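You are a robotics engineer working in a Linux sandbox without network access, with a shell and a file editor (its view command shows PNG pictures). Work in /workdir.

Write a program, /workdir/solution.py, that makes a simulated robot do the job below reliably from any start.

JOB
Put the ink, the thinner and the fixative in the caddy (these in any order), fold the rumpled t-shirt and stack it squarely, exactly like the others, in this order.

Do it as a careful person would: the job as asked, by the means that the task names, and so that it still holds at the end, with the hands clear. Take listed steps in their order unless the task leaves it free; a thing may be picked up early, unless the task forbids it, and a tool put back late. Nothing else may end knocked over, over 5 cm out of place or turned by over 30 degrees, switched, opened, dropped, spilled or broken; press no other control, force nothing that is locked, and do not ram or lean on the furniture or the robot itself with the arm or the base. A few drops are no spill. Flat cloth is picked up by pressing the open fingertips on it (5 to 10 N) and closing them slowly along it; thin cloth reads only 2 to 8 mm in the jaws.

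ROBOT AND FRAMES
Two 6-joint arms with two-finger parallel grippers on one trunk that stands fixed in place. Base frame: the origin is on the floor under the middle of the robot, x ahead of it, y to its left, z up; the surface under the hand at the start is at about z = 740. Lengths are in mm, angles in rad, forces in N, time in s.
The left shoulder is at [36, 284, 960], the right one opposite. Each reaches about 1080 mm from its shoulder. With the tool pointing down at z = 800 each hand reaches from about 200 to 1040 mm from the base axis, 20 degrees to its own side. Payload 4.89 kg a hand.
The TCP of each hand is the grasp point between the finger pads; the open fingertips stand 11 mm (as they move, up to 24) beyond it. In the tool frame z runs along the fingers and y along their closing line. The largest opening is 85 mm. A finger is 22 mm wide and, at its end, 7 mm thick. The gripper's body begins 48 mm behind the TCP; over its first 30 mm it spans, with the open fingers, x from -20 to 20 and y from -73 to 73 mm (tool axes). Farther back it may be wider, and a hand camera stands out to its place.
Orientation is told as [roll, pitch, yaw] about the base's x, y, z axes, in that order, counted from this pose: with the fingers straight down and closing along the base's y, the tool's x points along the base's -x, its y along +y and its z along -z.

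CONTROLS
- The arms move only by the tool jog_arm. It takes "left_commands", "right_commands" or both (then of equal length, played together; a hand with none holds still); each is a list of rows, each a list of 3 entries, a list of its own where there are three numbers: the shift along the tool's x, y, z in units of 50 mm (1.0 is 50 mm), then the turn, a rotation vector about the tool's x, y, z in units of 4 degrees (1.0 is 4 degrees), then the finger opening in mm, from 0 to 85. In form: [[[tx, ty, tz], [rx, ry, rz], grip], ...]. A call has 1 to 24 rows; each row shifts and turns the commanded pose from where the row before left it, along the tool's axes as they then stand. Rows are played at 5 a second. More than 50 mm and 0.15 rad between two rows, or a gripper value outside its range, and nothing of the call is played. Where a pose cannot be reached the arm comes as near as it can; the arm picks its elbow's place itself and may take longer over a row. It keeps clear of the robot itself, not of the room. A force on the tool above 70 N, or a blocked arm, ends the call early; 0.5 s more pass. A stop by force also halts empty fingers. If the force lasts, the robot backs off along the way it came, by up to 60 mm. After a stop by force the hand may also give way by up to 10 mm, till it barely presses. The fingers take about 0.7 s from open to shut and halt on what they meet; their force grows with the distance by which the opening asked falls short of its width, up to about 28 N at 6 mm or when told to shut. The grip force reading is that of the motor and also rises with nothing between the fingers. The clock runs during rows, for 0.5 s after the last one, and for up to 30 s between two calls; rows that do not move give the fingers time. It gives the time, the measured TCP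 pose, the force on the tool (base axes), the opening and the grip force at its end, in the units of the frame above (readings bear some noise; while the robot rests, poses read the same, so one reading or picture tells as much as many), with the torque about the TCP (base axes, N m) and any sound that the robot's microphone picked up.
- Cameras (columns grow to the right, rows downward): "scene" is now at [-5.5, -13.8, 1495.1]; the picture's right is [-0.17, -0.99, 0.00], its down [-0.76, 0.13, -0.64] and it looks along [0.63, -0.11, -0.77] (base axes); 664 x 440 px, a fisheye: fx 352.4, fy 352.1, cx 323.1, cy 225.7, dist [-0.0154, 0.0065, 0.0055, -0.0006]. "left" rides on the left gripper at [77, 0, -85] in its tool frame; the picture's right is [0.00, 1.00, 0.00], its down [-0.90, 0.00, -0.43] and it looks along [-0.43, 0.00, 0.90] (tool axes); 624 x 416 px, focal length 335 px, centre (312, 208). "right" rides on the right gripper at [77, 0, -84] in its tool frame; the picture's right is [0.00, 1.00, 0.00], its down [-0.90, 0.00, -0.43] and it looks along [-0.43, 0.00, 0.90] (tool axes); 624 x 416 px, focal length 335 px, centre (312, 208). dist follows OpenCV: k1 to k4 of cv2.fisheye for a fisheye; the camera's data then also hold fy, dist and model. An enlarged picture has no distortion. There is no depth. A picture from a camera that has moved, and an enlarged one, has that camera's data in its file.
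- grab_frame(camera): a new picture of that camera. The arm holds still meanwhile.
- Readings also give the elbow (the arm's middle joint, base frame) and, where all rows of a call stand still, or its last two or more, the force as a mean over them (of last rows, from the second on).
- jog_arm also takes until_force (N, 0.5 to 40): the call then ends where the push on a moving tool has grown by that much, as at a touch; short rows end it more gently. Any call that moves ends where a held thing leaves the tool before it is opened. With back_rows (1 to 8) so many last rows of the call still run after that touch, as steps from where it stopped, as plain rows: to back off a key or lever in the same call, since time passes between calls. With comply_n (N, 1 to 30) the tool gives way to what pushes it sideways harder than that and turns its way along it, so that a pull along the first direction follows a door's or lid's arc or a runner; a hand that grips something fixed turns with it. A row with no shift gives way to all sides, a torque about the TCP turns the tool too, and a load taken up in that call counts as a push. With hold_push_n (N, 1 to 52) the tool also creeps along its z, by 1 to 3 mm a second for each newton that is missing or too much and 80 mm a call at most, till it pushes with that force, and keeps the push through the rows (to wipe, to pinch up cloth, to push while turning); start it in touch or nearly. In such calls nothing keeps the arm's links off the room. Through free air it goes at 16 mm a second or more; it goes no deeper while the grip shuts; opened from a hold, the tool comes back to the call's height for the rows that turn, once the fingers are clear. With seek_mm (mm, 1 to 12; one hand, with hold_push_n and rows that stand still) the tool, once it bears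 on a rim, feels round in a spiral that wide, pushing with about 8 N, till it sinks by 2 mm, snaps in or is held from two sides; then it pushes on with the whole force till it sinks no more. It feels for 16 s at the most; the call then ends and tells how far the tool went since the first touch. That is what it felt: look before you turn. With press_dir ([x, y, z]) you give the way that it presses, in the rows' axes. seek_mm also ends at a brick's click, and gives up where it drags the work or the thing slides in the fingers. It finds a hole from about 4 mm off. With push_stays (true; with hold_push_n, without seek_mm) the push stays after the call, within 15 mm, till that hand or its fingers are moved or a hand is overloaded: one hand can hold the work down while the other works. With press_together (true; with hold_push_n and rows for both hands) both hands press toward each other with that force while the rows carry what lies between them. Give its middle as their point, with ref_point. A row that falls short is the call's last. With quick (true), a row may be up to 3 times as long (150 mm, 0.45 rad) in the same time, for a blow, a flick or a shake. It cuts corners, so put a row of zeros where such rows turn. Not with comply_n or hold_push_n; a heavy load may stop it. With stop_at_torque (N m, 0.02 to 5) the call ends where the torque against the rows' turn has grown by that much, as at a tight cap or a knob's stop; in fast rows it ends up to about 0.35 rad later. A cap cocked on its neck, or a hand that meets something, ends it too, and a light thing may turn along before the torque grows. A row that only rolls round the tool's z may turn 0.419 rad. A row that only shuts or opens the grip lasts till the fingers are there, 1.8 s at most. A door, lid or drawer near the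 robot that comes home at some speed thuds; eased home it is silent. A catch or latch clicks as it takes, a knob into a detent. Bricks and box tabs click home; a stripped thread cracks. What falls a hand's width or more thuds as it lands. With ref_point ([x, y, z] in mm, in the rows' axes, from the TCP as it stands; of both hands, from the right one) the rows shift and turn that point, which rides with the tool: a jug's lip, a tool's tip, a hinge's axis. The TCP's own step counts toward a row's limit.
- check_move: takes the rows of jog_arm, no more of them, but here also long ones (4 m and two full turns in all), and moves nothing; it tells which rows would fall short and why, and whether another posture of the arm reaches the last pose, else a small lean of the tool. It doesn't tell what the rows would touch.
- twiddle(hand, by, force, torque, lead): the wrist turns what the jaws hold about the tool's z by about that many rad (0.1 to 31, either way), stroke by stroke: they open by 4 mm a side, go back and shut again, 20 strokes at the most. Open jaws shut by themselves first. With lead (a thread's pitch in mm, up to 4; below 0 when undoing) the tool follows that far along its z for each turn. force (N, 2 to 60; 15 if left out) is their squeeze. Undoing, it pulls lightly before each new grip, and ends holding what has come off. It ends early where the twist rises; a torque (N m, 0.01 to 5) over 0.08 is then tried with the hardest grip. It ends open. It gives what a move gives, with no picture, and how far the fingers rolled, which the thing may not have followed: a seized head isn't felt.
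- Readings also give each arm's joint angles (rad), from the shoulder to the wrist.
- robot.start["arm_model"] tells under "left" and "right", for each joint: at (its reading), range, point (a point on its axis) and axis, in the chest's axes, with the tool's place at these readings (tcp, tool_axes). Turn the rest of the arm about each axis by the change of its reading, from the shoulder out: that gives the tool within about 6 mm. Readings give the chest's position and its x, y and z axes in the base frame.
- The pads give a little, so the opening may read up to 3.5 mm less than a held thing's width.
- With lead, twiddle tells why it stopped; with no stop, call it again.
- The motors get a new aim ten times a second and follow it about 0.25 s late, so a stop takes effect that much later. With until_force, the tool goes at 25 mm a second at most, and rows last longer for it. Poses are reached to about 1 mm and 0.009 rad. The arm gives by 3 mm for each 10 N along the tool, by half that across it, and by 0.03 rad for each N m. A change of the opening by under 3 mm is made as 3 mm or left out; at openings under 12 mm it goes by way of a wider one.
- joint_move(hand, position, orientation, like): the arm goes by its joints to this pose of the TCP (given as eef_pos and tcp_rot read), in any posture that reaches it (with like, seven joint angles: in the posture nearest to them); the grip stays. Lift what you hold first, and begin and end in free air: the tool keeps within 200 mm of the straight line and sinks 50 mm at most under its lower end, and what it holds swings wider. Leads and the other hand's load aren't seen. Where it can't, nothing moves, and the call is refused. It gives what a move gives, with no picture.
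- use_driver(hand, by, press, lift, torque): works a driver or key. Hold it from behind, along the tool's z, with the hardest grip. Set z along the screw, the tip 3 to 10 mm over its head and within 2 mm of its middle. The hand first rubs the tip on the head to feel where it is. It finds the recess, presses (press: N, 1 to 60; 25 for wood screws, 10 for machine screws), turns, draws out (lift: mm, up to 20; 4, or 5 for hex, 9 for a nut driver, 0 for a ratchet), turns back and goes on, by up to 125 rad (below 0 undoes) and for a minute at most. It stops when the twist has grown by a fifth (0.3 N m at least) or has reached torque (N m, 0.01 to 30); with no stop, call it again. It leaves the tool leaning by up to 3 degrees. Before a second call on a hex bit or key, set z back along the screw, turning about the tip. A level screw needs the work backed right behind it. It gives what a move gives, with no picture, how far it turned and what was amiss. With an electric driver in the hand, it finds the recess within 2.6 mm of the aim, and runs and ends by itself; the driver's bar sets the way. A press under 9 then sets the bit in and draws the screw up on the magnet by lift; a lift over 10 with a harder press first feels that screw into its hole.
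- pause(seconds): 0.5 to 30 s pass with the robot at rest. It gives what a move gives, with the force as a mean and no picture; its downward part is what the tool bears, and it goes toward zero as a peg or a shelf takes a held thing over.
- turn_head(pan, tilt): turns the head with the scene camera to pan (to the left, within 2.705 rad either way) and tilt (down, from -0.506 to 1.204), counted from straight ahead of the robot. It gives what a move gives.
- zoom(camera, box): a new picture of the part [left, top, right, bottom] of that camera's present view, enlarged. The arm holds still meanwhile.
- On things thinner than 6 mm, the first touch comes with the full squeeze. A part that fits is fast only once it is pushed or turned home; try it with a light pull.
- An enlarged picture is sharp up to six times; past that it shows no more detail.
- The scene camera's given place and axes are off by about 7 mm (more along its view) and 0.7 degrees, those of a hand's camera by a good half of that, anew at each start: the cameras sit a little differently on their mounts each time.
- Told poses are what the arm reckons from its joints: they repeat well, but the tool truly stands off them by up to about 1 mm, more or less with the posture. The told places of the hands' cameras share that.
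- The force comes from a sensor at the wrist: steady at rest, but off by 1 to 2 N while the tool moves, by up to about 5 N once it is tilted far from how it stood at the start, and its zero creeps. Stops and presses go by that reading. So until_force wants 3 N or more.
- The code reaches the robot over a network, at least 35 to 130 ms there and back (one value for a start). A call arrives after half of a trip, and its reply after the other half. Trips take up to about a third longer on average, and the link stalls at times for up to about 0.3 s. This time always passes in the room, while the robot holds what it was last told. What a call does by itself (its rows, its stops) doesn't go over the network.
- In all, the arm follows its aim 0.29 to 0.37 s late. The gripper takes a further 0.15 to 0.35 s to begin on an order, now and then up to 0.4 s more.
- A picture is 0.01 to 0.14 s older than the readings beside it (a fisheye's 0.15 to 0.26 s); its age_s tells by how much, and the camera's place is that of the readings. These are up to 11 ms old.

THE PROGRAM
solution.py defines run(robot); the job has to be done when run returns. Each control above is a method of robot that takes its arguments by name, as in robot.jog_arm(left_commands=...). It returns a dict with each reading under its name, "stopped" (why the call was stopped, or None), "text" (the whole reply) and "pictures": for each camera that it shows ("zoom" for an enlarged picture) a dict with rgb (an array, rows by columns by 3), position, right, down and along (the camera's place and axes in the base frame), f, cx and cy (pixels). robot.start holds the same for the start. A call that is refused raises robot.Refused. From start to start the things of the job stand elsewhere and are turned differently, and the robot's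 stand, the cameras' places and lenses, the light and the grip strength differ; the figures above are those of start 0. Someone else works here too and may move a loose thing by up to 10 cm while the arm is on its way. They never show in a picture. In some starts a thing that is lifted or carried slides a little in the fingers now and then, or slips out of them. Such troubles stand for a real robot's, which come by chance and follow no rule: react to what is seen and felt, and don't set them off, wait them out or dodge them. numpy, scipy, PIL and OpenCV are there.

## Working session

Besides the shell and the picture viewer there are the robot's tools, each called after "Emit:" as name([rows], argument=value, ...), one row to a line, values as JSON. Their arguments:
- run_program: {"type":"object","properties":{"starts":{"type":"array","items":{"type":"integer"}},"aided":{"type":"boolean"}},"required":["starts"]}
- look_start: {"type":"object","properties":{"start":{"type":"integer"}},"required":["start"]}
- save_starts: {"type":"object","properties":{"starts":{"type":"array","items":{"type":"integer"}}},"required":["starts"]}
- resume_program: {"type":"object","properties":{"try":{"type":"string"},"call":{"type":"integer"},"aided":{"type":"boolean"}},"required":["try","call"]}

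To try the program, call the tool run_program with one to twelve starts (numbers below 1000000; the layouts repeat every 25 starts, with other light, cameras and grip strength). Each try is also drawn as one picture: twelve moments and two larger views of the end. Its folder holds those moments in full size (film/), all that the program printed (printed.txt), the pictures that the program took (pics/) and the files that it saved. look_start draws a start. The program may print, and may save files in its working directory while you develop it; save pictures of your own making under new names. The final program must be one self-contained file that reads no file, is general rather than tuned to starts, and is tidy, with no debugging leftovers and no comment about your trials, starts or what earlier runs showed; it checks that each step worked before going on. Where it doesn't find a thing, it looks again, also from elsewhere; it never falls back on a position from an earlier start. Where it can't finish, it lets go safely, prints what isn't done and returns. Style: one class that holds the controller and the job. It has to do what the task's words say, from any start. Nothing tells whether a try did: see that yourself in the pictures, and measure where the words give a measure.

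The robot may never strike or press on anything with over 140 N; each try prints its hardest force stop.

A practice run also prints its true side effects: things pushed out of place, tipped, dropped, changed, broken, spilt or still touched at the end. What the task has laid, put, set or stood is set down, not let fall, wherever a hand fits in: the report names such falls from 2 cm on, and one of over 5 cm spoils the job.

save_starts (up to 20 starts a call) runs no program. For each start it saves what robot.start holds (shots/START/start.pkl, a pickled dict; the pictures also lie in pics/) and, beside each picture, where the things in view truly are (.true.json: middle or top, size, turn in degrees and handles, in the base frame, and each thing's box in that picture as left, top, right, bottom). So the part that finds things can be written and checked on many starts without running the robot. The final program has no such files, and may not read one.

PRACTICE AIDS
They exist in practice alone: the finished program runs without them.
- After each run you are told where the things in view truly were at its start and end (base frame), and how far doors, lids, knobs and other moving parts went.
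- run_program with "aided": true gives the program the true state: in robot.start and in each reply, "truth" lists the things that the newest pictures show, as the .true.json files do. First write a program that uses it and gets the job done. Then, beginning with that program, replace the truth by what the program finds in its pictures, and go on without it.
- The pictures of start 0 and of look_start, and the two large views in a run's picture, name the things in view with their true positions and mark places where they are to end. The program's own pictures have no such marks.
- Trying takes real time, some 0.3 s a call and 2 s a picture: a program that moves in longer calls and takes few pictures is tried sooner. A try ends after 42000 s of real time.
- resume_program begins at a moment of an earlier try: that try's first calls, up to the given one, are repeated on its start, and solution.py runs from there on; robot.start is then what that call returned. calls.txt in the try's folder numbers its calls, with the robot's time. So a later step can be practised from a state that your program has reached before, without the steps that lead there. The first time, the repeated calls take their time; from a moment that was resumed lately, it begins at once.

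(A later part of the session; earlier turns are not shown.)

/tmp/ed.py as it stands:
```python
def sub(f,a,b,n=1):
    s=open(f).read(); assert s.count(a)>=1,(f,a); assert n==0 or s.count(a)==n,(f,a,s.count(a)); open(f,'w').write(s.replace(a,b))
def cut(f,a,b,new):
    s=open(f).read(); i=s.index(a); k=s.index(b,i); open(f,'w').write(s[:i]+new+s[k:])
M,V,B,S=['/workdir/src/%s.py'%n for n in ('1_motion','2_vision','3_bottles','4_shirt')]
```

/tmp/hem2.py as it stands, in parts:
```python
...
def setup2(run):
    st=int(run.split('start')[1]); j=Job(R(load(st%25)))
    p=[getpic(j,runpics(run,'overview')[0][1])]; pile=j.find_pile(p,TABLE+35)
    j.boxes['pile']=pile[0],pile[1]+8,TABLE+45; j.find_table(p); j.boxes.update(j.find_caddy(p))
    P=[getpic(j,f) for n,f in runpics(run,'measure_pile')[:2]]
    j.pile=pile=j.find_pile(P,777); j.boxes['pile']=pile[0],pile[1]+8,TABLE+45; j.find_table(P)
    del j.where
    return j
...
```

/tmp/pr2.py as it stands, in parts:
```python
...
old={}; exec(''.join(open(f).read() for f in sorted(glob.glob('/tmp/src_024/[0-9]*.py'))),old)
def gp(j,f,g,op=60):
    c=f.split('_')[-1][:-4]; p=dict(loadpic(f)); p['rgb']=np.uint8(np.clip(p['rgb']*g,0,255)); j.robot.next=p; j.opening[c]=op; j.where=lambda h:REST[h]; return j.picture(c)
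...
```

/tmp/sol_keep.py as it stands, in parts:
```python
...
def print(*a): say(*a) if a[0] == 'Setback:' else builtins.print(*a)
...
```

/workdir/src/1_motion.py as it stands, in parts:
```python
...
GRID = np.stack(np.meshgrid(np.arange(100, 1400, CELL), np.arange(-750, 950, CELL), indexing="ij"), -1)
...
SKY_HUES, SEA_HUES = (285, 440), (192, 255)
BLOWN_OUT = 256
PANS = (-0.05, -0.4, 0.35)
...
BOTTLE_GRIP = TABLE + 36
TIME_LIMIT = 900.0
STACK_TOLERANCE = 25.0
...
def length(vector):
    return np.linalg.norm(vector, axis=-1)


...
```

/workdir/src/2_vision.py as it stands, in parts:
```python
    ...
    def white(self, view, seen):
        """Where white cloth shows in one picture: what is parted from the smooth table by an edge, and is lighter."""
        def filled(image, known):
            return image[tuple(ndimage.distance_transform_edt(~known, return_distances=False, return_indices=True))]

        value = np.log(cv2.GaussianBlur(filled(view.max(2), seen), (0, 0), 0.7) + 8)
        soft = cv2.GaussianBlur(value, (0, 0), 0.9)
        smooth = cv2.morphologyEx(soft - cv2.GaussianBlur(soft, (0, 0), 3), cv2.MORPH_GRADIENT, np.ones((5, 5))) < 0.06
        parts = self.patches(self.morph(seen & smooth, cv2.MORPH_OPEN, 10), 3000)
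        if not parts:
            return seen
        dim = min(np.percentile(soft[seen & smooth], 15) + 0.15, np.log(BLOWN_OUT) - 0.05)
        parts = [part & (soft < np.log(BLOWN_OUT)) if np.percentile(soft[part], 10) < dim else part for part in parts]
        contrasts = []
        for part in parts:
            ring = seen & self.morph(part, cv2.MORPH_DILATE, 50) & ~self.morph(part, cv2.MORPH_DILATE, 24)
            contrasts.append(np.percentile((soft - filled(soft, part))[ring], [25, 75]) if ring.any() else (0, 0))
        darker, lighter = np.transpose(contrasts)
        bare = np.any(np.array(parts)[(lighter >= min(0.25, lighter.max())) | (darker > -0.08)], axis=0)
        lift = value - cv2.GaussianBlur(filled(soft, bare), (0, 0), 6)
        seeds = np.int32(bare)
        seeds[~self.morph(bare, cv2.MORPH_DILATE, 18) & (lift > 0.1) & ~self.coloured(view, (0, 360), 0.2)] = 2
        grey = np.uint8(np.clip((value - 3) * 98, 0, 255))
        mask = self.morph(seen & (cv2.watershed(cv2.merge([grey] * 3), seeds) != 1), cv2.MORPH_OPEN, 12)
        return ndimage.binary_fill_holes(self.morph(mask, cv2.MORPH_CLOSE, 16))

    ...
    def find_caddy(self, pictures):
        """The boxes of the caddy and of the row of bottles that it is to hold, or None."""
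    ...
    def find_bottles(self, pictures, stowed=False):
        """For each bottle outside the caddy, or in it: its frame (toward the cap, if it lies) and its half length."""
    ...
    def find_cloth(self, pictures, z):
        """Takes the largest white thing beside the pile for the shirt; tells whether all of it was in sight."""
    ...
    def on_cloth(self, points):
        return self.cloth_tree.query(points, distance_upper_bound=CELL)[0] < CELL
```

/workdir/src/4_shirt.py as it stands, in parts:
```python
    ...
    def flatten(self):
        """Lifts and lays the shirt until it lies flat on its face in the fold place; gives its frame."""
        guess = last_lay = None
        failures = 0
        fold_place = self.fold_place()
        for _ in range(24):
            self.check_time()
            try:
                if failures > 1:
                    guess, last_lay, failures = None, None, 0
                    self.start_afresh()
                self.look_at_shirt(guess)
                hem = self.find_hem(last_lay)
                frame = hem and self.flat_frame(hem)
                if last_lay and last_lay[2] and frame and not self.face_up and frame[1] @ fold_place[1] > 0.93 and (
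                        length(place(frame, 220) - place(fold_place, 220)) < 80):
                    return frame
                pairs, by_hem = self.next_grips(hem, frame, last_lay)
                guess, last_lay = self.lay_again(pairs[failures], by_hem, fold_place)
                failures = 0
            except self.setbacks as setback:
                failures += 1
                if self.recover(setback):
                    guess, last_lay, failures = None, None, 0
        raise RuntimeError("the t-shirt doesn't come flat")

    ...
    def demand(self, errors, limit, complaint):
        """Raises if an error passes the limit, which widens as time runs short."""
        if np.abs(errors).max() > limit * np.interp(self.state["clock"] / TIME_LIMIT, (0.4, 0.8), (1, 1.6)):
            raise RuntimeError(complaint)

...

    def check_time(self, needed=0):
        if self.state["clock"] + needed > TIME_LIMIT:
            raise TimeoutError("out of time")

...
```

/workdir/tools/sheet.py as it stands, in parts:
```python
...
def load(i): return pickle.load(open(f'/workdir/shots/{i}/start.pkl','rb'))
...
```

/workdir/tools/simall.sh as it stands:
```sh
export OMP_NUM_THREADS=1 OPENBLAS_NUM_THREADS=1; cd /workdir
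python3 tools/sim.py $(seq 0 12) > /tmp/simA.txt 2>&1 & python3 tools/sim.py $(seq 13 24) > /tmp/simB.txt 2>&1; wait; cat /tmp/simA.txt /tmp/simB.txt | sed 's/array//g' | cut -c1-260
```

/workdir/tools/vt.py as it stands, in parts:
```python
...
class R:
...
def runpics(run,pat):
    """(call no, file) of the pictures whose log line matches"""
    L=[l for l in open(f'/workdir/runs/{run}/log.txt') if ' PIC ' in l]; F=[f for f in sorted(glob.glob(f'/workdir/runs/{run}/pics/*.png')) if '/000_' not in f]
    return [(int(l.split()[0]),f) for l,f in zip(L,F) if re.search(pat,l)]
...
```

```bash
cd /workdir && python3 - <<'E'
exec(open('/tmp/ed.py').read())
sub(V,'''        dim = min(np.percentile(soft[seen & smooth], 15) + 0.15, np.log(BLOWN_OUT) - 0.05)
        parts = [part & (soft < np.log(BLOWN_OUT)) if np.percentile(soft[part], 10) < dim else part for part in parts]
''','''        blown_out = np.log(BLOWN_OUT + 8)
        table_level = min(np.percentile(soft[seen & smooth], 15) + 0.15, blown_out - 0.05)
        parts = [part & (soft < blown_out) if np.percentile(soft[part], 10) < table_level else part for part in parts]
''')
sub(M,"BLOWN_OUT = 256","BLOWN_OUT = 248")
E
cat > /tmp/reg.py <<'E'
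exec(open('/tmp/pr2.py').read().split("if __name__")[0])
exec(open('/tmp/hem2.py').read().split("if __name__")[0].split('\n',1)[1])
n=0
for run in sorted(glob.glob('/workdir/runs/02[2-4]_start*'))[int(sys.argv[1])::2]:
    run=run.split('/')[-1]
    if run[-3:] in ('427',): continue
    j=setup2(run); o=old['Job'](R(load(0))); o.boxes,o.table=j.boxes,j.table
    for k,f in runpics(run,r'(find_things/overview|measure_caddy/survey|stow/survey)/picture PIC')[:9]:
        a=[gp(o,f,1)]; ra=[o.find_bottles(a,s) for s in (False,True)]; ca=o.find_caddy(a)
        for g in (1,1.35):
            b=[gp(j,f,g)]; rb=[j.find_bottles(b,s) for s in (False,True)]; cb=j.find_caddy(b); n+=1
            for x,y in zip(ra,rb):
                if x.keys()!=y.keys(): print(run[-3:],k,f[-9:-4],g,list(x),list(y))
                elif x and max(length(x[q][0][0]-y[q][0][0]) for q in x)>(4 if 'scene' not in f else 12): print(run[-3:],k,f[-9:-4],g,'moved',{q:(round(length(x[q][0][0]-y[q][0][0])),round(x[q][1]),round(y[q][1])) for q in x})
            if (ca is None)!=(cb is None) or ca and length(ca['caddy'][0][0]-cb['caddy'][0][0])>5: print(run[-3:],k,f[-9:-4],g,'caddy',ca and ca['caddy'][0],cb and cb['caddy'][0])
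    if run[:3]=='022': continue
    L=runpics(run,r' fold\S*look_at_shirt/survey'); G=[]
    for k,f in L:
        if G and k-G[-1][-1][0]<=2: G[-1].append((k,f))
        else: G.append([(k,f)])
    for g in G[:5]:
        o.find_cloth([gp(o,f,1) for k,f in g],750); ref=o.on_cloth(GRID); j.find_cloth([gp(j,f,1) for k,f in g],750); m=j.on_cloth(GRID)
        d=max(ndimage.distance_transform_edt(~ref)[m].max(),ndimage.distance_transform_edt(~m)[ref].max())*2
        if d>5: print(run[-3:],g[0][0],'cloth',d)
print(n)
E
(timeout 560 python3 -u /tmp/reg.py 0 > /tmp/o0.txt 2>&1 & timeout 560 python3 -u /tmp/reg.py 1 > /tmp/o1.txt 2>&1; wait); cat /tmp/o0.txt /tmp/o1.txt | cut -c1-200
```

```text
348 21 right 1.35 ['fixative'] []
348 23 right 1.35 ['ink'] []
348 37 right 1.35 ['ink', 'fixative'] ['fixative']
377 7 right 1.35 ['ink', 'thinner', 'fixative'] ['ink', 'fixative']
324
314 23 _left 1.35 moved {'ink': (5, 14, 15)}
316 21 right 1.35 moved {'ink': (5, 15, 15)}
330 37 _left 1.35 ['ink', 'thinner'] ['thinner']
371 21 right 1.35 ['ink'] []
371 37 right 1.35 moved {'ink': (7, 16, 15), 'thinner': (5, 15, 14)}
380 37 _left 1.35 ['ink', 'thinner'] ['thinner']
306
```

```bash
cd /workdir && python3 - <<'E'
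exec(open('/tmp/ed.py').read())
sub(M,"TIME_LIMIT = 900.0","TIME_LIMIT = 1250.0")
sub(S,"(0.4, 0.8), (1, 1.6)","(0.55, 0.85), (1, 1.6)")
sub(S,"            self.check_time()\n","            self.check_time(needed=200)\n")
sub(S,"def check_time(self, needed=0):","def check_time(self, needed):")
E
cat tools/build.sh; bash tools/simall.sh 2>&1 | tail -30
```

```text
cd /workdir; { cat src/1_motion.py; for f in src/2_vision.py src/3_bottles.py src/4_shirt.py; do echo; cat $f; done; [ "$1" = dev ] && cat tools/dev.py; } > solution.py
[ -n "$2" ] && sed -i "s/CLOCK_CAP, REAL_CAP, ONLY = .*/CLOCK_CAP, REAL_CAP, ONLY = $2/" solution.py
python3 -m py_compile solution.py && wc -l solution.py; rm -rf __pycache__
   visible 0.69 pile [ 387. -160.] offset [-28.  10.] lean [ -0. -18. -91.] [  0.  18. -91.]
11 done ones 2 calls 141 pics 43 clock 308.2 held 85 gap 26 lean 33 cpu 19 lay1 (([802., 406.]), -10) lay2 (([778., 362.]), -10) bot [-50.0, 50.0, 0.0] [-67.4  -3.9]
   visible 0.77 pile [ 370. -160.] offset [-27.  11.] lean [  0. -18. -90.] [ 0. 18. 90.]
12 done ones 2 calls 140 pics 43 clock 290.8 held 84 gap 50 lean 30 cpu 18 lay1 (([774., 197.]), -30) lay2 (([744., 151.]), -20) bot [49.0, -51.0, -1.0] [-67.9  -3.3]
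   visible 0.87 pile [407.   3.] offset [-28.  -1.] lean [ -3. -18. -99.] [ 3. 18. 81.]
13 done ones 2 calls 140 pics 43 clock 303.6 held 84 gap 71 lean 29 cpu 19 lay1 (([788., 364.]), -10) lay2 (([787., 265.]), -20) bot [1.0, -49.0, 51.0] [-67.9  -3.7]
   visible 0.74 pile [ 400. -170.] offset [-28.  11.] lean [  0. -18. -90.] [ 0. 18. 90.]
14 done ones 2 calls 140 pics 43 clock 301.2 held 84 gap 40 lean 30 cpu 16 lay1 (([760., 335.]), -10) lay2 (([756., 256.]), -15) bot [1.0, 51.0, -48.0] [-68.1  -3.5]
   visible 0.81 pile [398. -94.] offset [-28.   3.] lean [  2. -18. -85.] [-2. 18. 95.]
15 done ones 2 calls 140 pics 43 clock 297.6 held 83 gap 54 lean 30 cpu 16 lay1 (([746., 251.]), -20) lay2 (([759., 181.]), -20) bot [-51.0, 49.0, -1.0] [-68.1  -3.8]
   visible 0.58 pile [ 410. -240.] offset [-29.  15.] lean [  0. -18. -90.] [-0. 18. 90.]
16 done ones 2 calls 140 pics 43 clock 288.8 held 85 gap 63 lean 30 cpu 16 lay1 (([719., 113.]), -30) lay2 (([743.,  72.]), -30) bot [49.0, -51.0, -1.0] [-67.9  -3.8]
   visible 0.67 pile [ 403. -206.] offset [-29.  13.] lean [ -0. -18. -90.] [ 0. 18. 90.]
17 done ones 2 calls 140 pics 43 clock 302.0 held 84 gap 66 lean 30 cpu 16 lay1 (([773., 280.]), -20) lay2 (([769., 200.]), -15) bot [-51.0, -1.0, 49.0] [-67.1  -3.5]
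   visible 0.97 pile [336.  19.] offset [-25.   2.] lean [  0. -18. -89.] [-0. 18. 91.]
18 done ones 2 calls 140 pics 43 clock 304.0 held 84 gap 38 lean 22 cpu 19 lay1 (([788., 322.]), -10) lay2 (([787., 277.]), -20) bot [-5.0, -55.0, 45.0] [-67.7  -3.7]
   visible 0.66 pile [ 392. -210.] offset [-28.  13.] lean [ -0. -18. -90.] [ 0. 18. 90.]
19 done ones 2 calls 140 pics 43 clock 289.6 held 84 gap 57 lean 30 cpu 16 lay1 (([690., 141.]), -30) lay2 (([728.,  86.]), -30) bot [49.0, -1.0, -51.0] [-67.9  -3.8]
   visible 0.68 pile [ 457. -212.] offset [-32.   6.] lean [ -1. -18. -92.] [ 1. 18. 88.]
20 done ones 2 calls 142 pics 43 clock 293.6 held 84 gap 50 lean 30 cpu 16 lay1 (([760., 140.]), -30) lay2 (([827.,  44.]), -30) bot [49.0, -1.0, -51.0] [-67.8  -4.8]
   slid [-45.  -2.] [([600., 129., 741.])]
   visible 0.39 pile [486. -82.] offset [-28. -18.] lean [ -12.  -13. -133.] [12. 13. 47.]
21 done ones 2 calls 160 pics 49 clock 334.0 held 85 gap 13 lean 43 cpu 30 lay1 (([970.,   1.]), 0) lay2 (([968.,  47.]), -12) bot [49.0, -1.0, -51.0] [-66.5  -3.6]
      worst ('fold_sides/fold_side/grasp/travel/move', 23, 24, [([ 668., -101.,  871.]), ([ 952., -110.,  870.])])
   visible 0.92 pile [370. -61.] offset [-27.  -1.] lean [ -0. -18. -90.] [ 0. 18. 90.]
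22 done ones 2 calls 140 pics 43 clock 294.0 held 83 gap 50 lean 30 cpu 17 lay1 (([788., 265.]), -20) lay2 (([730., 208.]), -20) bot [49.0, -51.0, -1.0] [-67.8  -4.8]
   visible 0.65 pile [ 420. -150.] offset [-28. -13.] lean [ -13.  -13. -134.] [12. 13. 46.]
23 done ones 2 calls 153 pics 46 clock 316.0 held 85 gap 38 lean 28 cpu 22 lay1 (([942.,   1.]), 0) lay2 (([959.,  11.]), -10) bot [-1.0, -52.0, 49.0] [-66.3  -3.6]
   visible 0.79 pile [ 343. -136.] offset [-25.  10.] lean [  1. -18. -86.] [-2. 18. 94.]
24 done ones 2 calls 140 pics 43 clock 290.4 held 84 gap 48 lean 30 cpu 17 lay1 (([774., 211.]), -20) lay2 (([731., 133.]), -25) bot [49.0, -51.0, -1.0] [-67.7  -3.7]
```

```bash
cd /workdir && bash tools/simall.sh >/dev/null 2>&1 & cd /workdir && sleep 1; kill %1 2>/dev/null; pkill -f tools/sim.py; cd /workdir && bash tools/build.sh && cp solution.py runs/sol_025.py && rm -rf /tmp/src_025 && cp -r src /tmp/src_025 && python3 -m pyflakes solution.py 2>&1 | head; awk 'length>125' solution.py; cat tools/simall.sh; grep -h '^[0-9]* ' /tmp/sim*.txt 2>/dev/null | cut -d' ' -f1,2 | tr '\n' ';'; df -h /workdir | tail -1
```

```text
1531 solution.py
python3.13: No module named pyflakes
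export OMP_NUM_THREADS=1 OPENBLAS_NUM_THREADS=1; cd /workdir
python3 tools/sim.py $(seq 0 12) > /tmp/simA.txt 2>&1 & python3 tools/sim.py $(seq 13 24) > /tmp/simB.txt 2>&1; wait; cat /tmp/simA.txt /tmp/simB.txt | sed 's/array//g' | cut -c1-260
/dev/vda        252G  3.7G   78G   5% /
```

```bash
pgrep -af sim.py; pgrep -af simall; cd /workdir && tail -5 solution.py
```

```text
            print(f"The arms are not back at rest ({reason}).")


def run(robot):
    Job(robot).run()
```

Emit:
run_program(starts=[475,476,477,478,479,480,481,482,483,484,485,486])

```text
start 475: the program ran to its end; ended at 356 s after 181 calls; force stops 0; side effects: none; picture: runs/026_start475/film.png
truly, at the start (base frame, mm): ink middle [442.0, 17.0, 777.0], turned -4.0 degrees; paint caddy top [640.0, -65.0, 744.0], turned -90.0 degrees; thinner middle [560.0, -52.0, 777.0], turned 120.0 degrees; fixative middle [455.0, 106.0, 777.0], turned 37.0 degrees; painted t-shirt middle [839.0, -40.0, 772.0], its own corners (two of the hem, then the upper outer ends) [[765.0, -13.0, 741.0], [835.0, -34.0, 741.0], [845.0, -151.0, 741.0], [820.0, 52.0, 741.0]], the middle of its top edge [907.0, -94.0, 745.0], 21% lying open; caddy middle [640.0, -65.0, 757.0], turned -90.0 degrees; folded white t-shirt middle [384.0, -141.0, 771.0], turned -88.0 degrees; folded white t-shirt middle [394.0, -137.0, 750.0], turned -91.0 degrees
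truly, at the end (base frame, mm): ink middle [636.0, -60.0, 781.0], turned -4.0 degrees; paint caddy top [640.0, -65.0, 744.0], turned -90.0 degrees; thinner middle [637.0, -111.0, 781.0], turned 146.0 degrees; fixative middle [637.0, -11.0, 781.0], turned 38.0 degrees; painted t-shirt middle [364.0, -137.0, 797.0], its own corners (two of the hem, then the upper outer ends) [[440.0, -99.0, 789.0], [429.0, -158.0, 801.0], [391.0, -90.0, 800.0], [393.0, -168.0, 804.0]], the middle of its top edge [487.0, -138.0, 783.0], 27% lying open

start 476: the program ran to its end; ended at 356 s after 182 calls; force stops 0; side effects: none; picture: runs/026_start476/film.png
truly, at the start (base frame, mm): ink middle [388.0, 90.0, 777.0], turned -57.0 degrees; paint caddy top [572.0, -72.0, 744.0], turned -100.0 degrees; thinner middle [455.0, 101.0, 777.0], turned -138.0 degrees; fixative middle [677.0, 97.0, 777.0], turned -46.0 degrees; painted t-shirt middle [788.0, -96.0, 772.0], its own corners (two of the hem, then the upper outer ends) [[709.0, -99.0, 741.0], [782.0, -92.0, 741.0], [836.0, -195.0, 741.0], [735.0, -18.0, 741.0]], the middle of its top edge [871.0, -120.0, 745.0], 21% lying open; caddy middle [572.0, -72.0, 757.0], turned -100.0 degrees; folded white t-shirt middle [350.0, -118.0, 771.0], turned -88.0 degrees; folded white t-shirt middle [360.0, -112.0, 750.0], turned -90.0 degrees
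truly, at the end (base frame, mm): ink middle [580.0, -19.0, 781.0], turned -56.0 degrees; paint caddy top [572.0, -72.0, 744.0], turned -100.0 degrees; thinner middle [571.0, -68.0, 781.0], turned -94.0 degrees; fixative middle [562.0, -123.0, 781.0], turned -48.0 degrees; painted t-shirt middle [334.0, -107.0, 796.0], its own corners (two of the hem, then the upper outer ends) [[420.0, -70.0, 786.0], [428.0, -140.0, 787.0], [370.0, -78.0, 809.0], [369.0, -146.0, 792.0]], the middle of its top edge [451.0, -112.0, 783.0], 26% lying open

start 477: the program ran to its end; ended at 384 s after 203 calls; force stops 0; side effects: none; picture: runs/026_start477/film.png
truly, at the start (base frame, mm): ink middle [734.0, 31.0, 777.0], turned -128.0 degrees; paint caddy top [726.0, -193.0, 744.0], turned 44.0 degrees; thinner middle [661.0, -76.0, 777.0], turned -64.0 degrees; fixative middle [847.0, -31.0, 777.0], turned -96.0 degrees; painted t-shirt middle [867.0, -319.0, 772.0], its own corners (two of the hem, then the upper outer ends) [[802.0, -273.0, 741.0], [864.0, -311.0, 741.0], [844.0, -427.0, 741.0], [871.0, -224.0, 741.0]], the middle of its top edge [918.0, -388.0, 745.0], 20% lying open; folded white t-shirt middle [515.0, 27.0, 771.0], turned -132.0 degrees; folded white t-shirt middle [527.0, 23.0, 750.0], turned -135.0 degrees; caddy middle [726.0, -193.0, 757.0], turned 44.0 degrees
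truly, at the end (base frame, mm): ink middle [770.0, -161.0, 781.0], turned -128.0 degrees; paint caddy top [726.0, -193.0, 744.0], turned 44.0 degrees; thinner middle [698.0, -228.0, 781.0], turned -62.0 degrees; fixative middle [735.0, -195.0, 781.0], turned -95.0 degrees; painted t-shirt middle [520.0, 37.0, 797.0], its own corners (two of the hem, then the upper outer ends) [[673.0, 2.0, 775.0], [576.0, -42.0, 787.0], [530.0, 8.0, 803.0], [481.0, 2.0, 795.0]], the middle of its top edge [582.0, -46.0, 785.0], 24% lying open

start 478: the program ran to its end; ended at 313 s after 166 calls; force stops 0; side effects: none; picture: runs/026_start478/film.png
truly, at the start (base frame, mm): ink middle [571.0, 30.0, 777.0], turned -72.0 degrees; paint caddy top [619.0, -221.0, 744.0], turned -104.0 degrees; thinner middle [668.0, 99.0, 777.0], turned 52.0 degrees; fixative middle [712.0, -48.0, 777.0], turned -167.0 degrees; painted t-shirt middle [895.0, -152.0, 772.0], its own corners (two of the hem, then the upper outer ends) [[822.0, -184.0, 741.0], [887.0, -151.0, 741.0], [976.0, -227.0, 741.0], [816.0, -100.0, 741.0]], the middle of its top edge [981.0, -143.0, 745.0], 20% lying open; caddy middle [619.0, -221.0, 757.0], turned -104.0 degrees; folded white t-shirt middle [389.0, -192.0, 771.0], turned -91.0 degrees
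truly, at the end (base frame, mm): ink middle [625.0, -221.0, 781.0], turned -73.0 degrees; paint caddy top [619.0, -221.0, 744.0], turned -104.0 degrees; thinner middle [636.0, -173.0, 781.0], turned 50.0 degrees; fixative middle [611.0, -270.0, 781.0], turned -168.0 degrees; painted t-shirt middle [383.0, -194.0, 796.0], its own corners (two of the hem, then the upper outer ends) [[477.0, -152.0, 800.0], [470.0, -235.0, 784.0], [403.0, -148.0, 808.0], [392.0, -225.0, 800.0]], the middle of its top edge [494.0, -206.0, 784.0], 26% lying open; folded white t-shirt middle [389.0, -192.0, 771.0], turned -91.0 degrees; folded white t-shirt middle [399.0, -190.0, 750.0], turned -94.0 degrees

start 479: the program ran to its end; ended at 344 s after 179 calls; force stops 0; side effects: none; picture: runs/026_start479/film.png
truly, at the start (base frame, mm): ink middle [530.0, 29.0, 777.0], turned -180.0 degrees; paint caddy top [572.0, -100.0, 744.0], turned -114.0 degrees; thinner middle [681.0, 31.0, 777.0], turned -38.0 degrees; fixative middle [508.0, 90.0, 777.0], turned -139.0 degrees; painted t-shirt middle [857.0, -85.0, 772.0], its own corners (two of the hem, then the upper outer ends) [[778.0, -89.0, 741.0], [850.0, -81.0, 741.0], [906.0, -184.0, 741.0], [803.0, -7.0, 741.0]], the middle of its top edge [941.0, -108.0, 745.0], 21% lying open; caddy middle [572.0, -100.0, 757.0], turned -114.0 degrees; folded white t-shirt middle [350.0, -141.0, 771.0], turned -90.0 degrees; folded white t-shirt middle [360.0, -138.0, 750.0], turned -92.0 degrees
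truly, at the end (base frame, mm): ink middle [554.0, -144.0, 781.0], turned 167.0 degrees; paint caddy top [572.0, -100.0, 744.0], turned -114.0 degrees; thinner middle [572.0, -101.0, 781.0], turned -38.0 degrees; fixative middle [594.0, -54.0, 781.0], turned -140.0 degrees; painted t-shirt middle [341.0, -138.0, 796.0], its own corners (two of the hem, then the upper outer ends) [[413.0, -128.0, 791.0], [437.0, -173.0, 786.0], [365.0, -99.0, 806.0], [371.0, -184.0, 791.0]], the middle of its top edge [461.0, -142.0, 783.0], 28% lying open

start 480: the program ran to its end; ended at 376 s after 191 calls; force stops 0; side effects: none; picture: runs/026_start480/film.png
truly, at the start (base frame, mm): ink middle [717.0, 174.0, 777.0], turned -96.0 degrees; paint caddy top [518.0, 150.0, 744.0], turned -156.0 degrees; thinner middle [662.0, 119.0, 777.0], turned -97.0 degrees; fixative middle [629.0, -90.0, 777.0], turned 145.0 degrees; painted t-shirt middle [833.0, -3.0, 772.0], its own corners (two of the hem, then the upper outer ends) [[756.0, -20.0, 741.0], [826.0, -1.0, 741.0], [898.0, -93.0, 741.0], [767.0, 64.0, 741.0]], the middle of its top edge [920.0, -12.0, 745.0], 20% lying open; folded white t-shirt middle [409.0, -93.0, 771.0], turned -92.0 degrees; caddy middle [518.0, 150.0, 757.0], turned -156.0 degrees; folded white t-shirt middle [419.0, -92.0, 750.0], turned -95.0 degrees
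truly, at the end (base frame, mm): ink middle [519.0, 152.0, 781.0], turned -96.0 degrees; thinner middle [472.0, 132.0, 781.0], turned -111.0 degrees; fixative middle [561.0, 171.0, 781.0], turned 146.0 degrees; painted t-shirt middle [394.0, -91.0, 796.0], its own corners (two of the hem, then the upper outer ends) [[491.0, -44.0, 796.0], [494.0, -144.0, 793.0], [400.0, -60.0, 800.0], [424.0, -137.0, 797.0]], the middle of its top edge [507.0, -110.0, 784.0], 26% lying open

start 481: the program ran to its end; ended at 342 s after 182 calls; force stops 0; side effects: none; picture: runs/026_start481/film.png
truly, at the start (base frame, mm): ink middle [744.0, 202.0, 777.0], turned 30.0 degrees; paint caddy top [610.0, -57.0, 744.0], turned -110.0 degrees; thinner middle [440.0, 124.0, 777.0], turned -155.0 degrees; fixative middle [592.0, 133.0, 777.0], turned -118.0 degrees; painted t-shirt middle [788.0, -60.0, 772.0], its own corners (two of the hem, then the upper outer ends) [[710.0, -76.0, 741.0], [780.0, -58.0, 741.0], [851.0, -151.0, 741.0], [722.0, 8.0, 741.0]], the middle of its top edge [874.0, -71.0, 745.0], 21% lying open; caddy middle [610.0, -57.0, 757.0], turned -110.0 degrees; folded white t-shirt middle [353.0, -70.0, 771.0], turned -88.0 degrees; folded white t-shirt middle [363.0, -65.0, 750.0], turned -91.0 degrees
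truly, at the end (base frame, mm): ink middle [622.0, -14.0, 781.0], turned 30.0 degrees; paint caddy top [610.0, -57.0, 744.0], turned -110.0 degrees; thinner middle [607.0, -55.0, 781.0], turned -155.0 degrees; fixative middle [588.0, -108.0, 781.0], turned -118.0 degrees; painted t-shirt middle [340.0, -65.0, 796.0], its own corners (two of the hem, then the upper outer ends) [[443.0, -27.0, 787.0], [423.0, -83.0, 793.0], [360.0, -26.0, 798.0], [364.0, -117.0, 808.0]], the middle of its top edge [456.0, -70.0, 783.0], 25% lying open

start 482: the program ran to its end; ended at 350 s after 194 calls; force stops 0; side effects: none; picture: runs/026_start482/film.png
truly, at the start (base frame, mm): ink middle [862.0, -173.0, 777.0], turned -167.0 degrees; paint caddy top [801.0, -431.0, 744.0], turned -66.0 degrees; thinner middle [674.0, -201.0, 777.0], turned -98.0 degrees; fixative middle [741.0, -113.0, 777.0], turned 41.0 degrees; painted t-shirt middle [973.0, -375.0, 772.0], its own corners (two of the hem, then the upper outer ends) [[894.0, -373.0, 741.0], [966.0, -371.0, 741.0], [1013.0, -478.0, 741.0], [925.0, -294.0, 741.0]], the middle of its top edge [1054.0, -405.0, 745.0], 20% lying open; folded white t-shirt middle [492.0, -386.0, 771.0], turned -87.0 degrees; folded white t-shirt middle [502.0, -381.0, 750.0], turned -90.0 degrees; caddy middle [801.0, -431.0, 757.0], turned -66.0 degrees
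truly, at the end (base frame, mm): ink middle [801.0, -427.0, 781.0], turned -167.0 degrees; paint caddy top [801.0, -431.0, 744.0], turned -66.0 degrees; thinner middle [821.0, -474.0, 781.0], turned -98.0 degrees; fixative middle [781.0, -381.0, 781.0], turned 41.0 degrees; painted t-shirt middle [472.0, -383.0, 797.0], its own corners (two of the hem, then the upper outer ends) [[564.0, -316.0, 788.0], [539.0, -437.0, 796.0], [498.0, -343.0, 809.0], [501.0, -429.0, 797.0]], the middle of its top edge [595.0, -378.0, 783.0], 28% lying open; folded white t-shirt middle [492.0, -386.0, 771.0], turned -87.0 degrees; folded white t-shirt middle [502.0, -381.0, 750.0], turned -90.0 degrees

start 483: the program ran to its end; ended at 340 s after 182 calls; force stops 0; side effects: none; picture: runs/026_start483/film.png
truly, at the start (base frame, mm): ink middle [437.0, 66.0, 777.0], turned 26.0 degrees; paint caddy top [659.0, -94.0, 744.0], turned -54.0 degrees; thinner middle [535.0, 146.0, 777.0], turned 22.0 degrees; fixative middle [639.0, 28.0, 777.0], turned 144.0 degrees; painted t-shirt middle [886.0, 30.0, 772.0], its own corners (two of the hem, then the upper outer ends) [[808.0, 44.0, 741.0], [880.0, 36.0, 741.0], [912.0, -77.0, 741.0], [850.0, 118.0, 741.0]], the middle of its top edge [962.0, -10.0, 745.0], 20% lying open; folded white t-shirt middle [399.0, -123.0, 771.0], turned -89.0 degrees; folded white t-shirt middle [409.0, -119.0, 750.0], turned -91.0 degrees; caddy middle [659.0, -94.0, 757.0], turned -54.0 degrees
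truly, at the end (base frame, mm): ink middle [629.0, -50.0, 781.0], turned 25.0 degrees; paint caddy top [659.0, -94.0, 744.0], turned -54.0 degrees; thinner middle [662.0, -91.0, 781.0], turned 22.0 degrees; fixative middle [689.0, -130.0, 781.0], turned 145.0 degrees; painted t-shirt middle [393.0, -129.0, 795.0], its own corners (two of the hem, then the upper outer ends) [[489.0, -73.0, 788.0], [477.0, -171.0, 785.0], [433.0, -97.0, 798.0], [416.0, -168.0, 791.0]], the middle of its top edge [511.0, -117.0, 783.0], 28% lying open

start 484: the program ran to its end; ended at 330 s after 181 calls; force stops 0; side effects: none; picture: runs/026_start484/film.png
truly, at the start (base frame, mm): ink middle [403.0, -5.0, 777.0], turned -111.0 degrees; paint caddy top [611.0, -167.0, 744.0], turned -85.0 degrees; thinner middle [466.0, 9.0, 777.0], turned 33.0 degrees; fixative middle [689.0, 116.0, 777.0], turned -175.0 degrees; painted t-shirt middle [782.0, -73.0, 772.0], its own corners (two of the hem, then the upper outer ends) [[710.0, -106.0, 741.0], [775.0, -72.0, 741.0], [865.0, -147.0, 741.0], [703.0, -22.0, 741.0]], the middle of its top edge [868.0, -63.0, 745.0], 21% lying open; caddy middle [611.0, -167.0, 757.0], turned -85.0 degrees; folded white t-shirt middle [353.0, -160.0, 771.0], turned -89.0 degrees; folded white t-shirt middle [363.0, -156.0, 750.0], turned -91.0 degrees
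truly, at the end (base frame, mm): ink middle [614.0, -164.0, 781.0], turned -111.0 degrees; paint caddy top [611.0, -167.0, 744.0], turned -85.0 degrees; thinner middle [618.0, -218.0, 781.0], turned 95.0 degrees; fixative middle [611.0, -117.0, 781.0], turned -175.0 degrees; painted t-shirt middle [339.0, -152.0, 795.0], its own corners (two of the hem, then the upper outer ends) [[429.0, -108.0, 787.0], [425.0, -195.0, 788.0], [349.0, -118.0, 804.0], [363.0, -202.0, 799.0]], the middle of its top edge [460.0, -158.0, 783.0], 27% lying open; folded white t-shirt middle [353.0, -160.0, 771.0], turned -89.0 degrees

start 485: the program ran to its end; ended at 343 s after 182 calls; force stops 0; side effects: none; picture: runs/026_start485/film.png
truly, at the start (base frame, mm): ink middle [630.0, 13.0, 777.0], turned 30.0 degrees; paint caddy top [700.0, -126.0, 744.0], turned -93.0 degrees; thinner middle [464.0, 138.0, 777.0], turned 39.0 degrees; fixative middle [675.0, 143.0, 777.0], turned 46.0 degrees; painted t-shirt middle [844.0, 2.0, 772.0], its own corners (two of the hem, then the upper outer ends) [[766.0, 15.0, 741.0], [838.0, 8.0, 741.0], [870.0, -105.0, 741.0], [807.0, 90.0, 741.0]], the middle of its top edge [921.0, -38.0, 745.0], 21% lying open; caddy middle [700.0, -126.0, 757.0], turned -93.0 degrees; folded white t-shirt middle [401.0, -61.0, 771.0], turned -90.0 degrees; folded white t-shirt middle [411.0, -58.0, 750.0], turned -92.0 degrees
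truly, at the end (base frame, mm): ink middle [700.0, -174.0, 781.0], turned 32.0 degrees; paint caddy top [700.0, -126.0, 744.0], turned -93.0 degrees; thinner middle [703.0, -76.0, 781.0], turned 36.0 degrees; fixative middle [702.0, -130.0, 781.0], turned 43.0 degrees; painted t-shirt middle [394.0, -52.0, 795.0], its own corners (two of the hem, then the upper outer ends) [[479.0, 33.0, 780.0], [503.0, -87.0, 786.0], [405.0, -13.0, 798.0], [414.0, -81.0, 799.0]], the middle of its top edge [512.0, -60.0, 784.0], 27% lying open

start 486: the program ran to its end; ended at 382 s after 197 calls; force stops 0; side effects: none; picture: runs/026_start486/film.png
truly, at the start (base frame, mm): ink middle [348.0, 46.0, 777.0], turned -155.0 degrees; paint caddy top [590.0, 128.0, 744.0], turned -38.0 degrees; thinner middle [402.0, 96.0, 777.0], turned 166.0 degrees; fixative middle [436.0, 5.0, 777.0], turned -1.0 degrees; painted t-shirt middle [816.0, -136.0, 772.0], its own corners (two of the hem, then the upper outer ends) [[739.0, -118.0, 741.0], [811.0, -130.0, 741.0], [836.0, -244.0, 741.0], [785.0, -47.0, 741.0]], the middle of its top edge [891.0, -181.0, 745.0], 21% lying open; caddy middle [590.0, 128.0, 757.0], turned -38.0 degrees; folded white t-shirt middle [387.0, -160.0, 771.0], turned -91.0 degrees; folded white t-shirt middle [397.0, -158.0, 750.0], turned -94.0 degrees
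truly, at the end (base frame, mm): ink middle [587.0, 124.0, 781.0], turned -169.0 degrees; paint caddy top [590.0, 128.0, 744.0], turned -38.0 degrees; thinner middle [546.0, 156.0, 781.0], turned -169.0 degrees; fixative middle [625.0, 94.0, 781.0], turned 0.0 degrees; painted t-shirt middle [378.0, -159.0, 797.0], its own corners (two of the hem, then the upper outer ends) [[471.0, -150.0, 785.0], [467.0, -206.0, 788.0], [414.0, -122.0, 803.0], [379.0, -205.0, 794.0]], the middle of its top edge [491.0, -164.0, 783.0], 25% lying open; folded white t-shirt middle [387.0, -160.0, 771.0], turned -91.0 degrees
Setback at 20 s: the bottle slipped out.
```

```bash
cd /workdir && cat tools/ends2.py && python3 tools/ends2.py 026 a 475 476 477 478 479 480 481 482 483 484 485 486 2>&1 | tail -14
```

```text
"""ends2.py PRE OUT starts: pile before / last hand view / last head view"""
import sys; exec(open('/workdir/tools/nolog.py').read())
pre,out=sys.argv[1:3]; ims=[]
def fine(j,P,fr,z,s=1.0):
    a,b=np.arange(165,-165,-s),np.arange(150,-150,-s)
    Q=place(fr,a[:,None,None],b[None,:,None]); Q=np.dstack([Q,np.full(Q.shape[:2],z)]); im=np.zeros(Q.shape,np.float32); best=np.full(Q.shape[:2],1e9)
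    for p in P:
        c,r,_=j.project(p,Q); ok=cv2.remap(p['free'],c,r,cv2.INTER_NEAREST)>0; ok|=p.get('model')=='fisheye'; d=np.where(ok,length(Q[...,:2]-p['position'][:2]),1e9); t=d<best; im[t]=cv2.remap(np.float32(p['rgb']),c,r,cv2.INTER_CUBIC)[t]; best=np.minimum(best,d)
    im=u8(im*215/np.percentile(im,95)); cv2.rectangle(im,(int((150-94.5)/s),int((165-114.5)/s)),(int((150+94.5)/s),int((165+114.5)/s)),(0,255,0)); return im
for st in sys.argv[3:]:
    run=f'{pre}_start{st}'; j,G,k=setup2(run); fr=j.pile[0]
    W=[i for i,g in enumerate(G) if g['kind']=='wide' and len(g['f'])==2 and length(np.array(json.load(open(g['f'][1][:-4]+'.json'))['position'][:2])-fr[0])<120]; i=W[-1]
    P=[getpic(j,f) for f in G[i]['f']]; j.survey=lambda *a:P; fault=j.stack_fault()
    held=[g for g in G[W[-2]:i] if g['kind']=='scene']; off=[j.collar_offset(getpic(j,held[0]['f'][0]),getpic(j,g['f'][0])) for g in held[1:]]
    print(st,'t',G[i]['t'],'fault %.0f'%fault,'offsets',[o and tuple(np.round(o).astype(int).tolist()) for o in off])
    last=[g for g in G[i:] if g['kind']=='scene']
    for im in (fine(j,P,fr,798),fine(j,[getpic(j,(last or held)[0]['f'][0])],fr,798)): cv2.putText(im,st,(3,14),0,.5,(255,255,0)); ims.append(im)
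sheet(out,ims,6)
475 t 344.5 fault 13 offsets [(9, -2), (1, 0)]
476 t 345.9 fault 12 offsets [(1, -16), (-2, 0)]
477 t 372.9 fault 18 offsets [(-25, -22), None, (-24, -16), None, (0, -2)]
478 t 303.5 fault 8 offsets [(1, -10)]
479 t 331.6 fault 12 offsets [(6, -2)]
480 t 366.2 fault 4 offsets [(-6, -8)]
481 t 330.8 fault 4 offsets [(-9, -18), (-3, -2)]
482 t 341.0 fault 13 offsets [(10, 1), (-2, 1)]
483 t 329.5 fault 16 offsets [(-10, 25), (0, 6)]
484 t 319.2 fault 12 offsets [(12, 9), (1, 8)]
485 t 330.7 fault 13 offsets [(4, -22), (0, 3)]
486 t 371.3 fault 7 offsets [(-7, -16), (-3, -2)]
```

View /workdir/view/a.png

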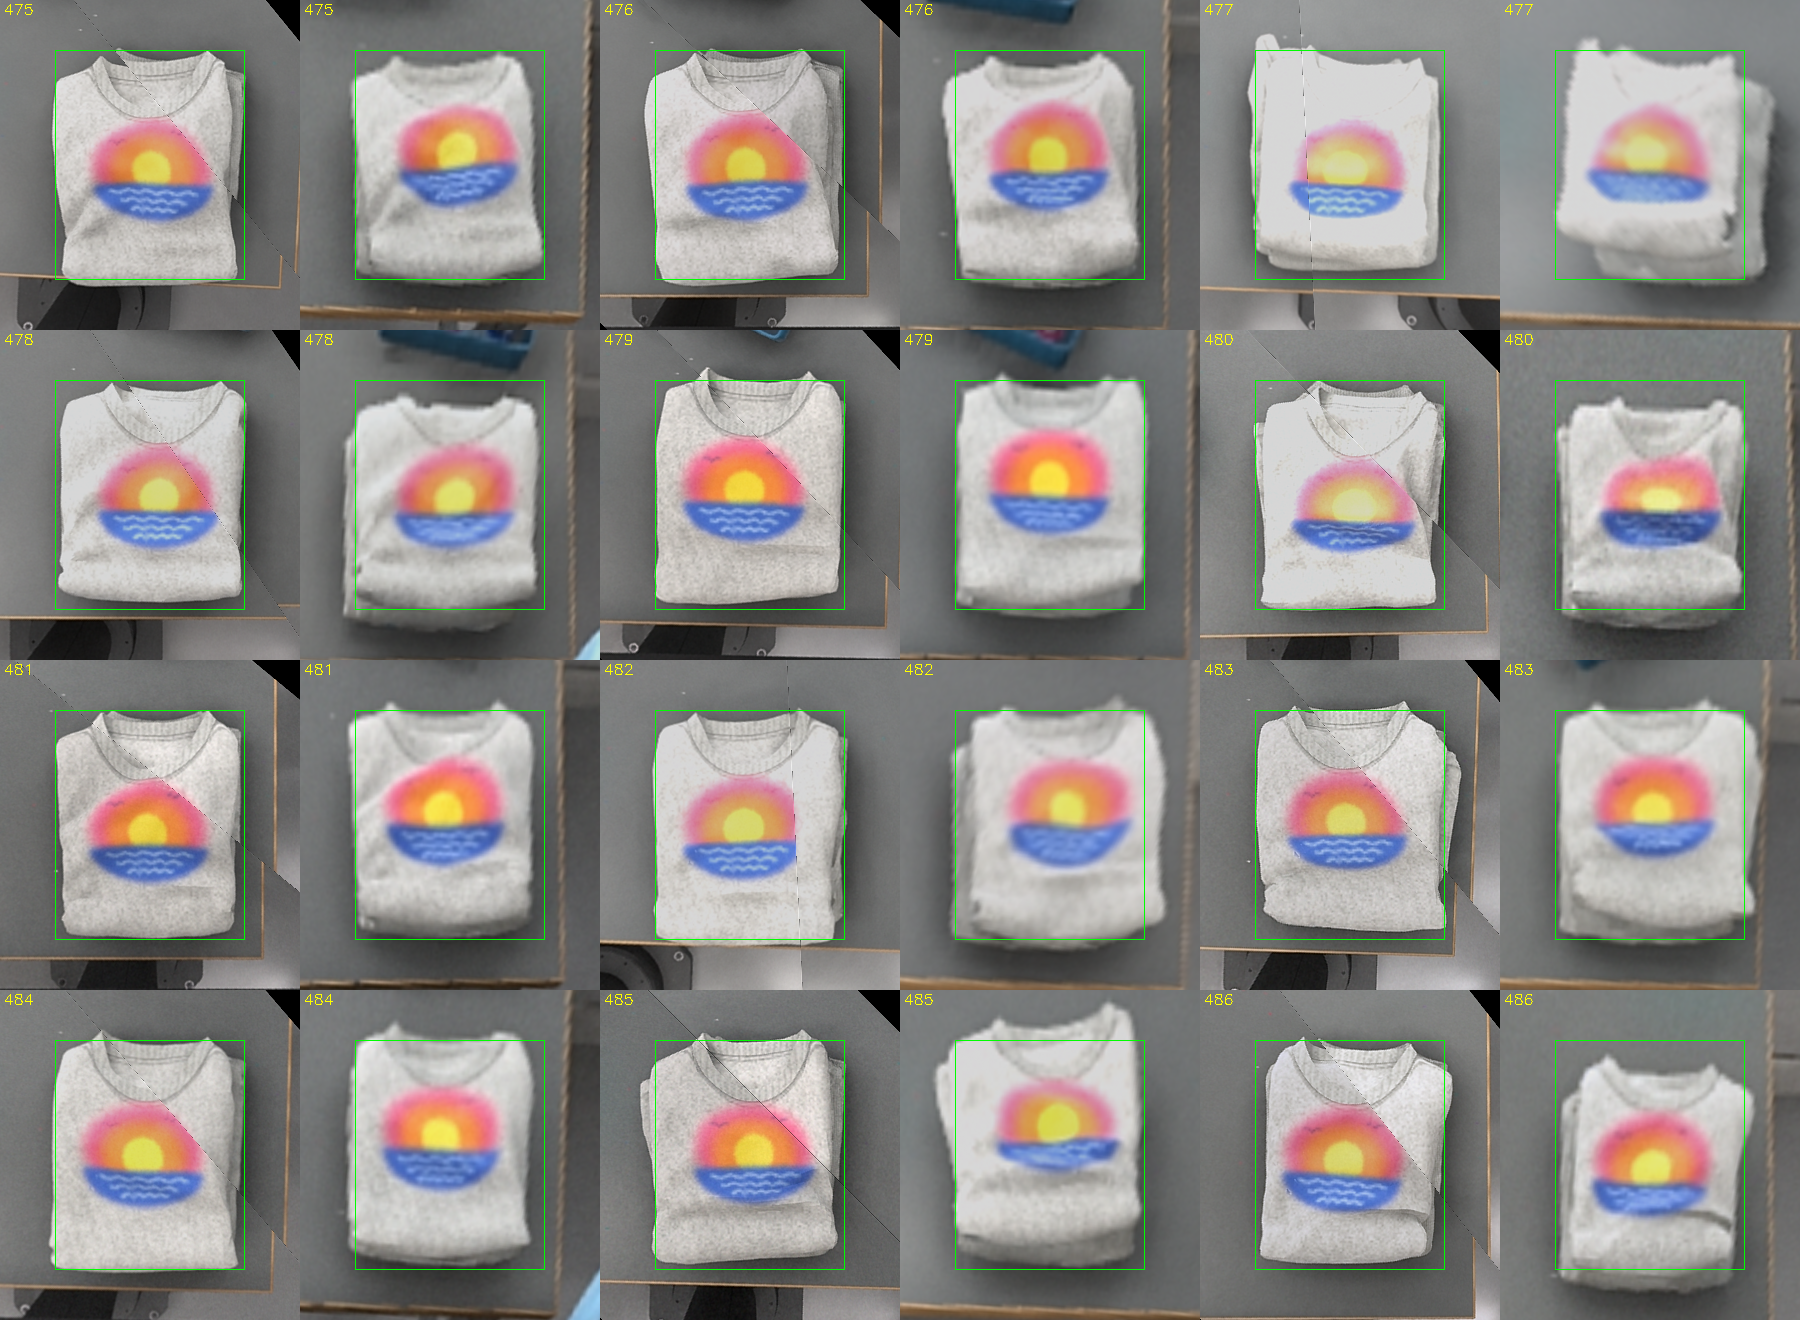

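```bash
cd /workdir && cat tools/nolog.py
sed -n 1,30p runs/026_start486/calls.txt | cut -c1-200
```

```text
"""helpers for runs without log.txt"""
exec(open('/workdir/tools/vt.py').read())
def pics(run):
    F=[f for f in sorted(glob.glob(f'/workdir/runs/{run}/pics/*.png')) if '/000_' not in f]
    C=[l.split() for l in open(f'/workdir/runs/{run}/calls.txt') if 'grab_frame' in l]
    assert len(F)==len(C),(len(F),len(C))
    return [(int(c[0]),float(c[1]),f.split('_')[-1][:-4],f) for c,f in zip(C,F)]
def groups(run):
    G=[]
    for n,t,cam,f in pics(run):
        z=json.load(open(f[:-4]+'.json'))['position'][2]
        kind='scene' if cam=='scene' else 'wide' if z>1175 else 'caddy' if z>1120 else 'bottle'
        if G and kind=='wide'==G[-1]['kind'] and n-G[-1]['n']<=2 and cam==G[-1]['cam'] and t-G[-1]['t']<3.6: G[-1]['f'].append(f); G[-1].update(n=n,t=t)
        else: G.append(dict(n=n,t=t,cam=cam,kind=kind,f=[f]))
    return G
def setup2(run):
    st=int(run.split('start')[1]); j=Job(R(load(st%25))); G=groups(run); p=[getpic(j,G[0]['f'][0])]; pile=j.find_pile(p,TABLE+35)
    j.boxes['pile']=pile[0],pile[1]+8,TABLE+45; j.find_table(p); j.boxes.update(j.find_caddy(p))
    for i,g in enumerate(G):
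        if g['kind']=='caddy':
            c=j.find_caddy([getpic(j,g['f'][0])]); c and j.boxes.update(c)
        if g['kind']=='wide' and len(g['f'])==2:
            P=[getpic(j,f) for f in g['f']]; j.pile=pile=j.find_pile(P,777); j.boxes['pile']=pile[0],pile[1]+8,TABLE+45; j.find_table(P); return j,G,i
1 2.6 s jog_arm
2 3.8 s turn_head
3 3.9 s grab_frame
4 7.9 s jog_arm
5 8.0 s grab_frame
6 10.4 s jog_arm
7 10.5 s grab_frame
8 12.2 s jog_arm
9 13.2 s jog_arm
10 16.2 s jog_arm
11 17.8 s jog_arm
12 20.0 s jog_arm
13 21.6 s jog_arm
14 22.8 s jog_arm
15 26.0 s jog_arm
16 27.1 s turn_head
17 27.2 s grab_frame
18 30.7 s jog_arm
19 30.8 s grab_frame
20 33.4 s jog_arm
21 33.5 s grab_frame
22 37.1 s jog_arm
23 38.1 s jog_arm
24 41.0 s jog_arm
25 43.0 s jog_arm
26 45.6 s jog_arm
27 46.6 s jog_arm
28 49.4 s jog_arm
29 51.0 s jog_arm
30 52.2 s jog_arm
```

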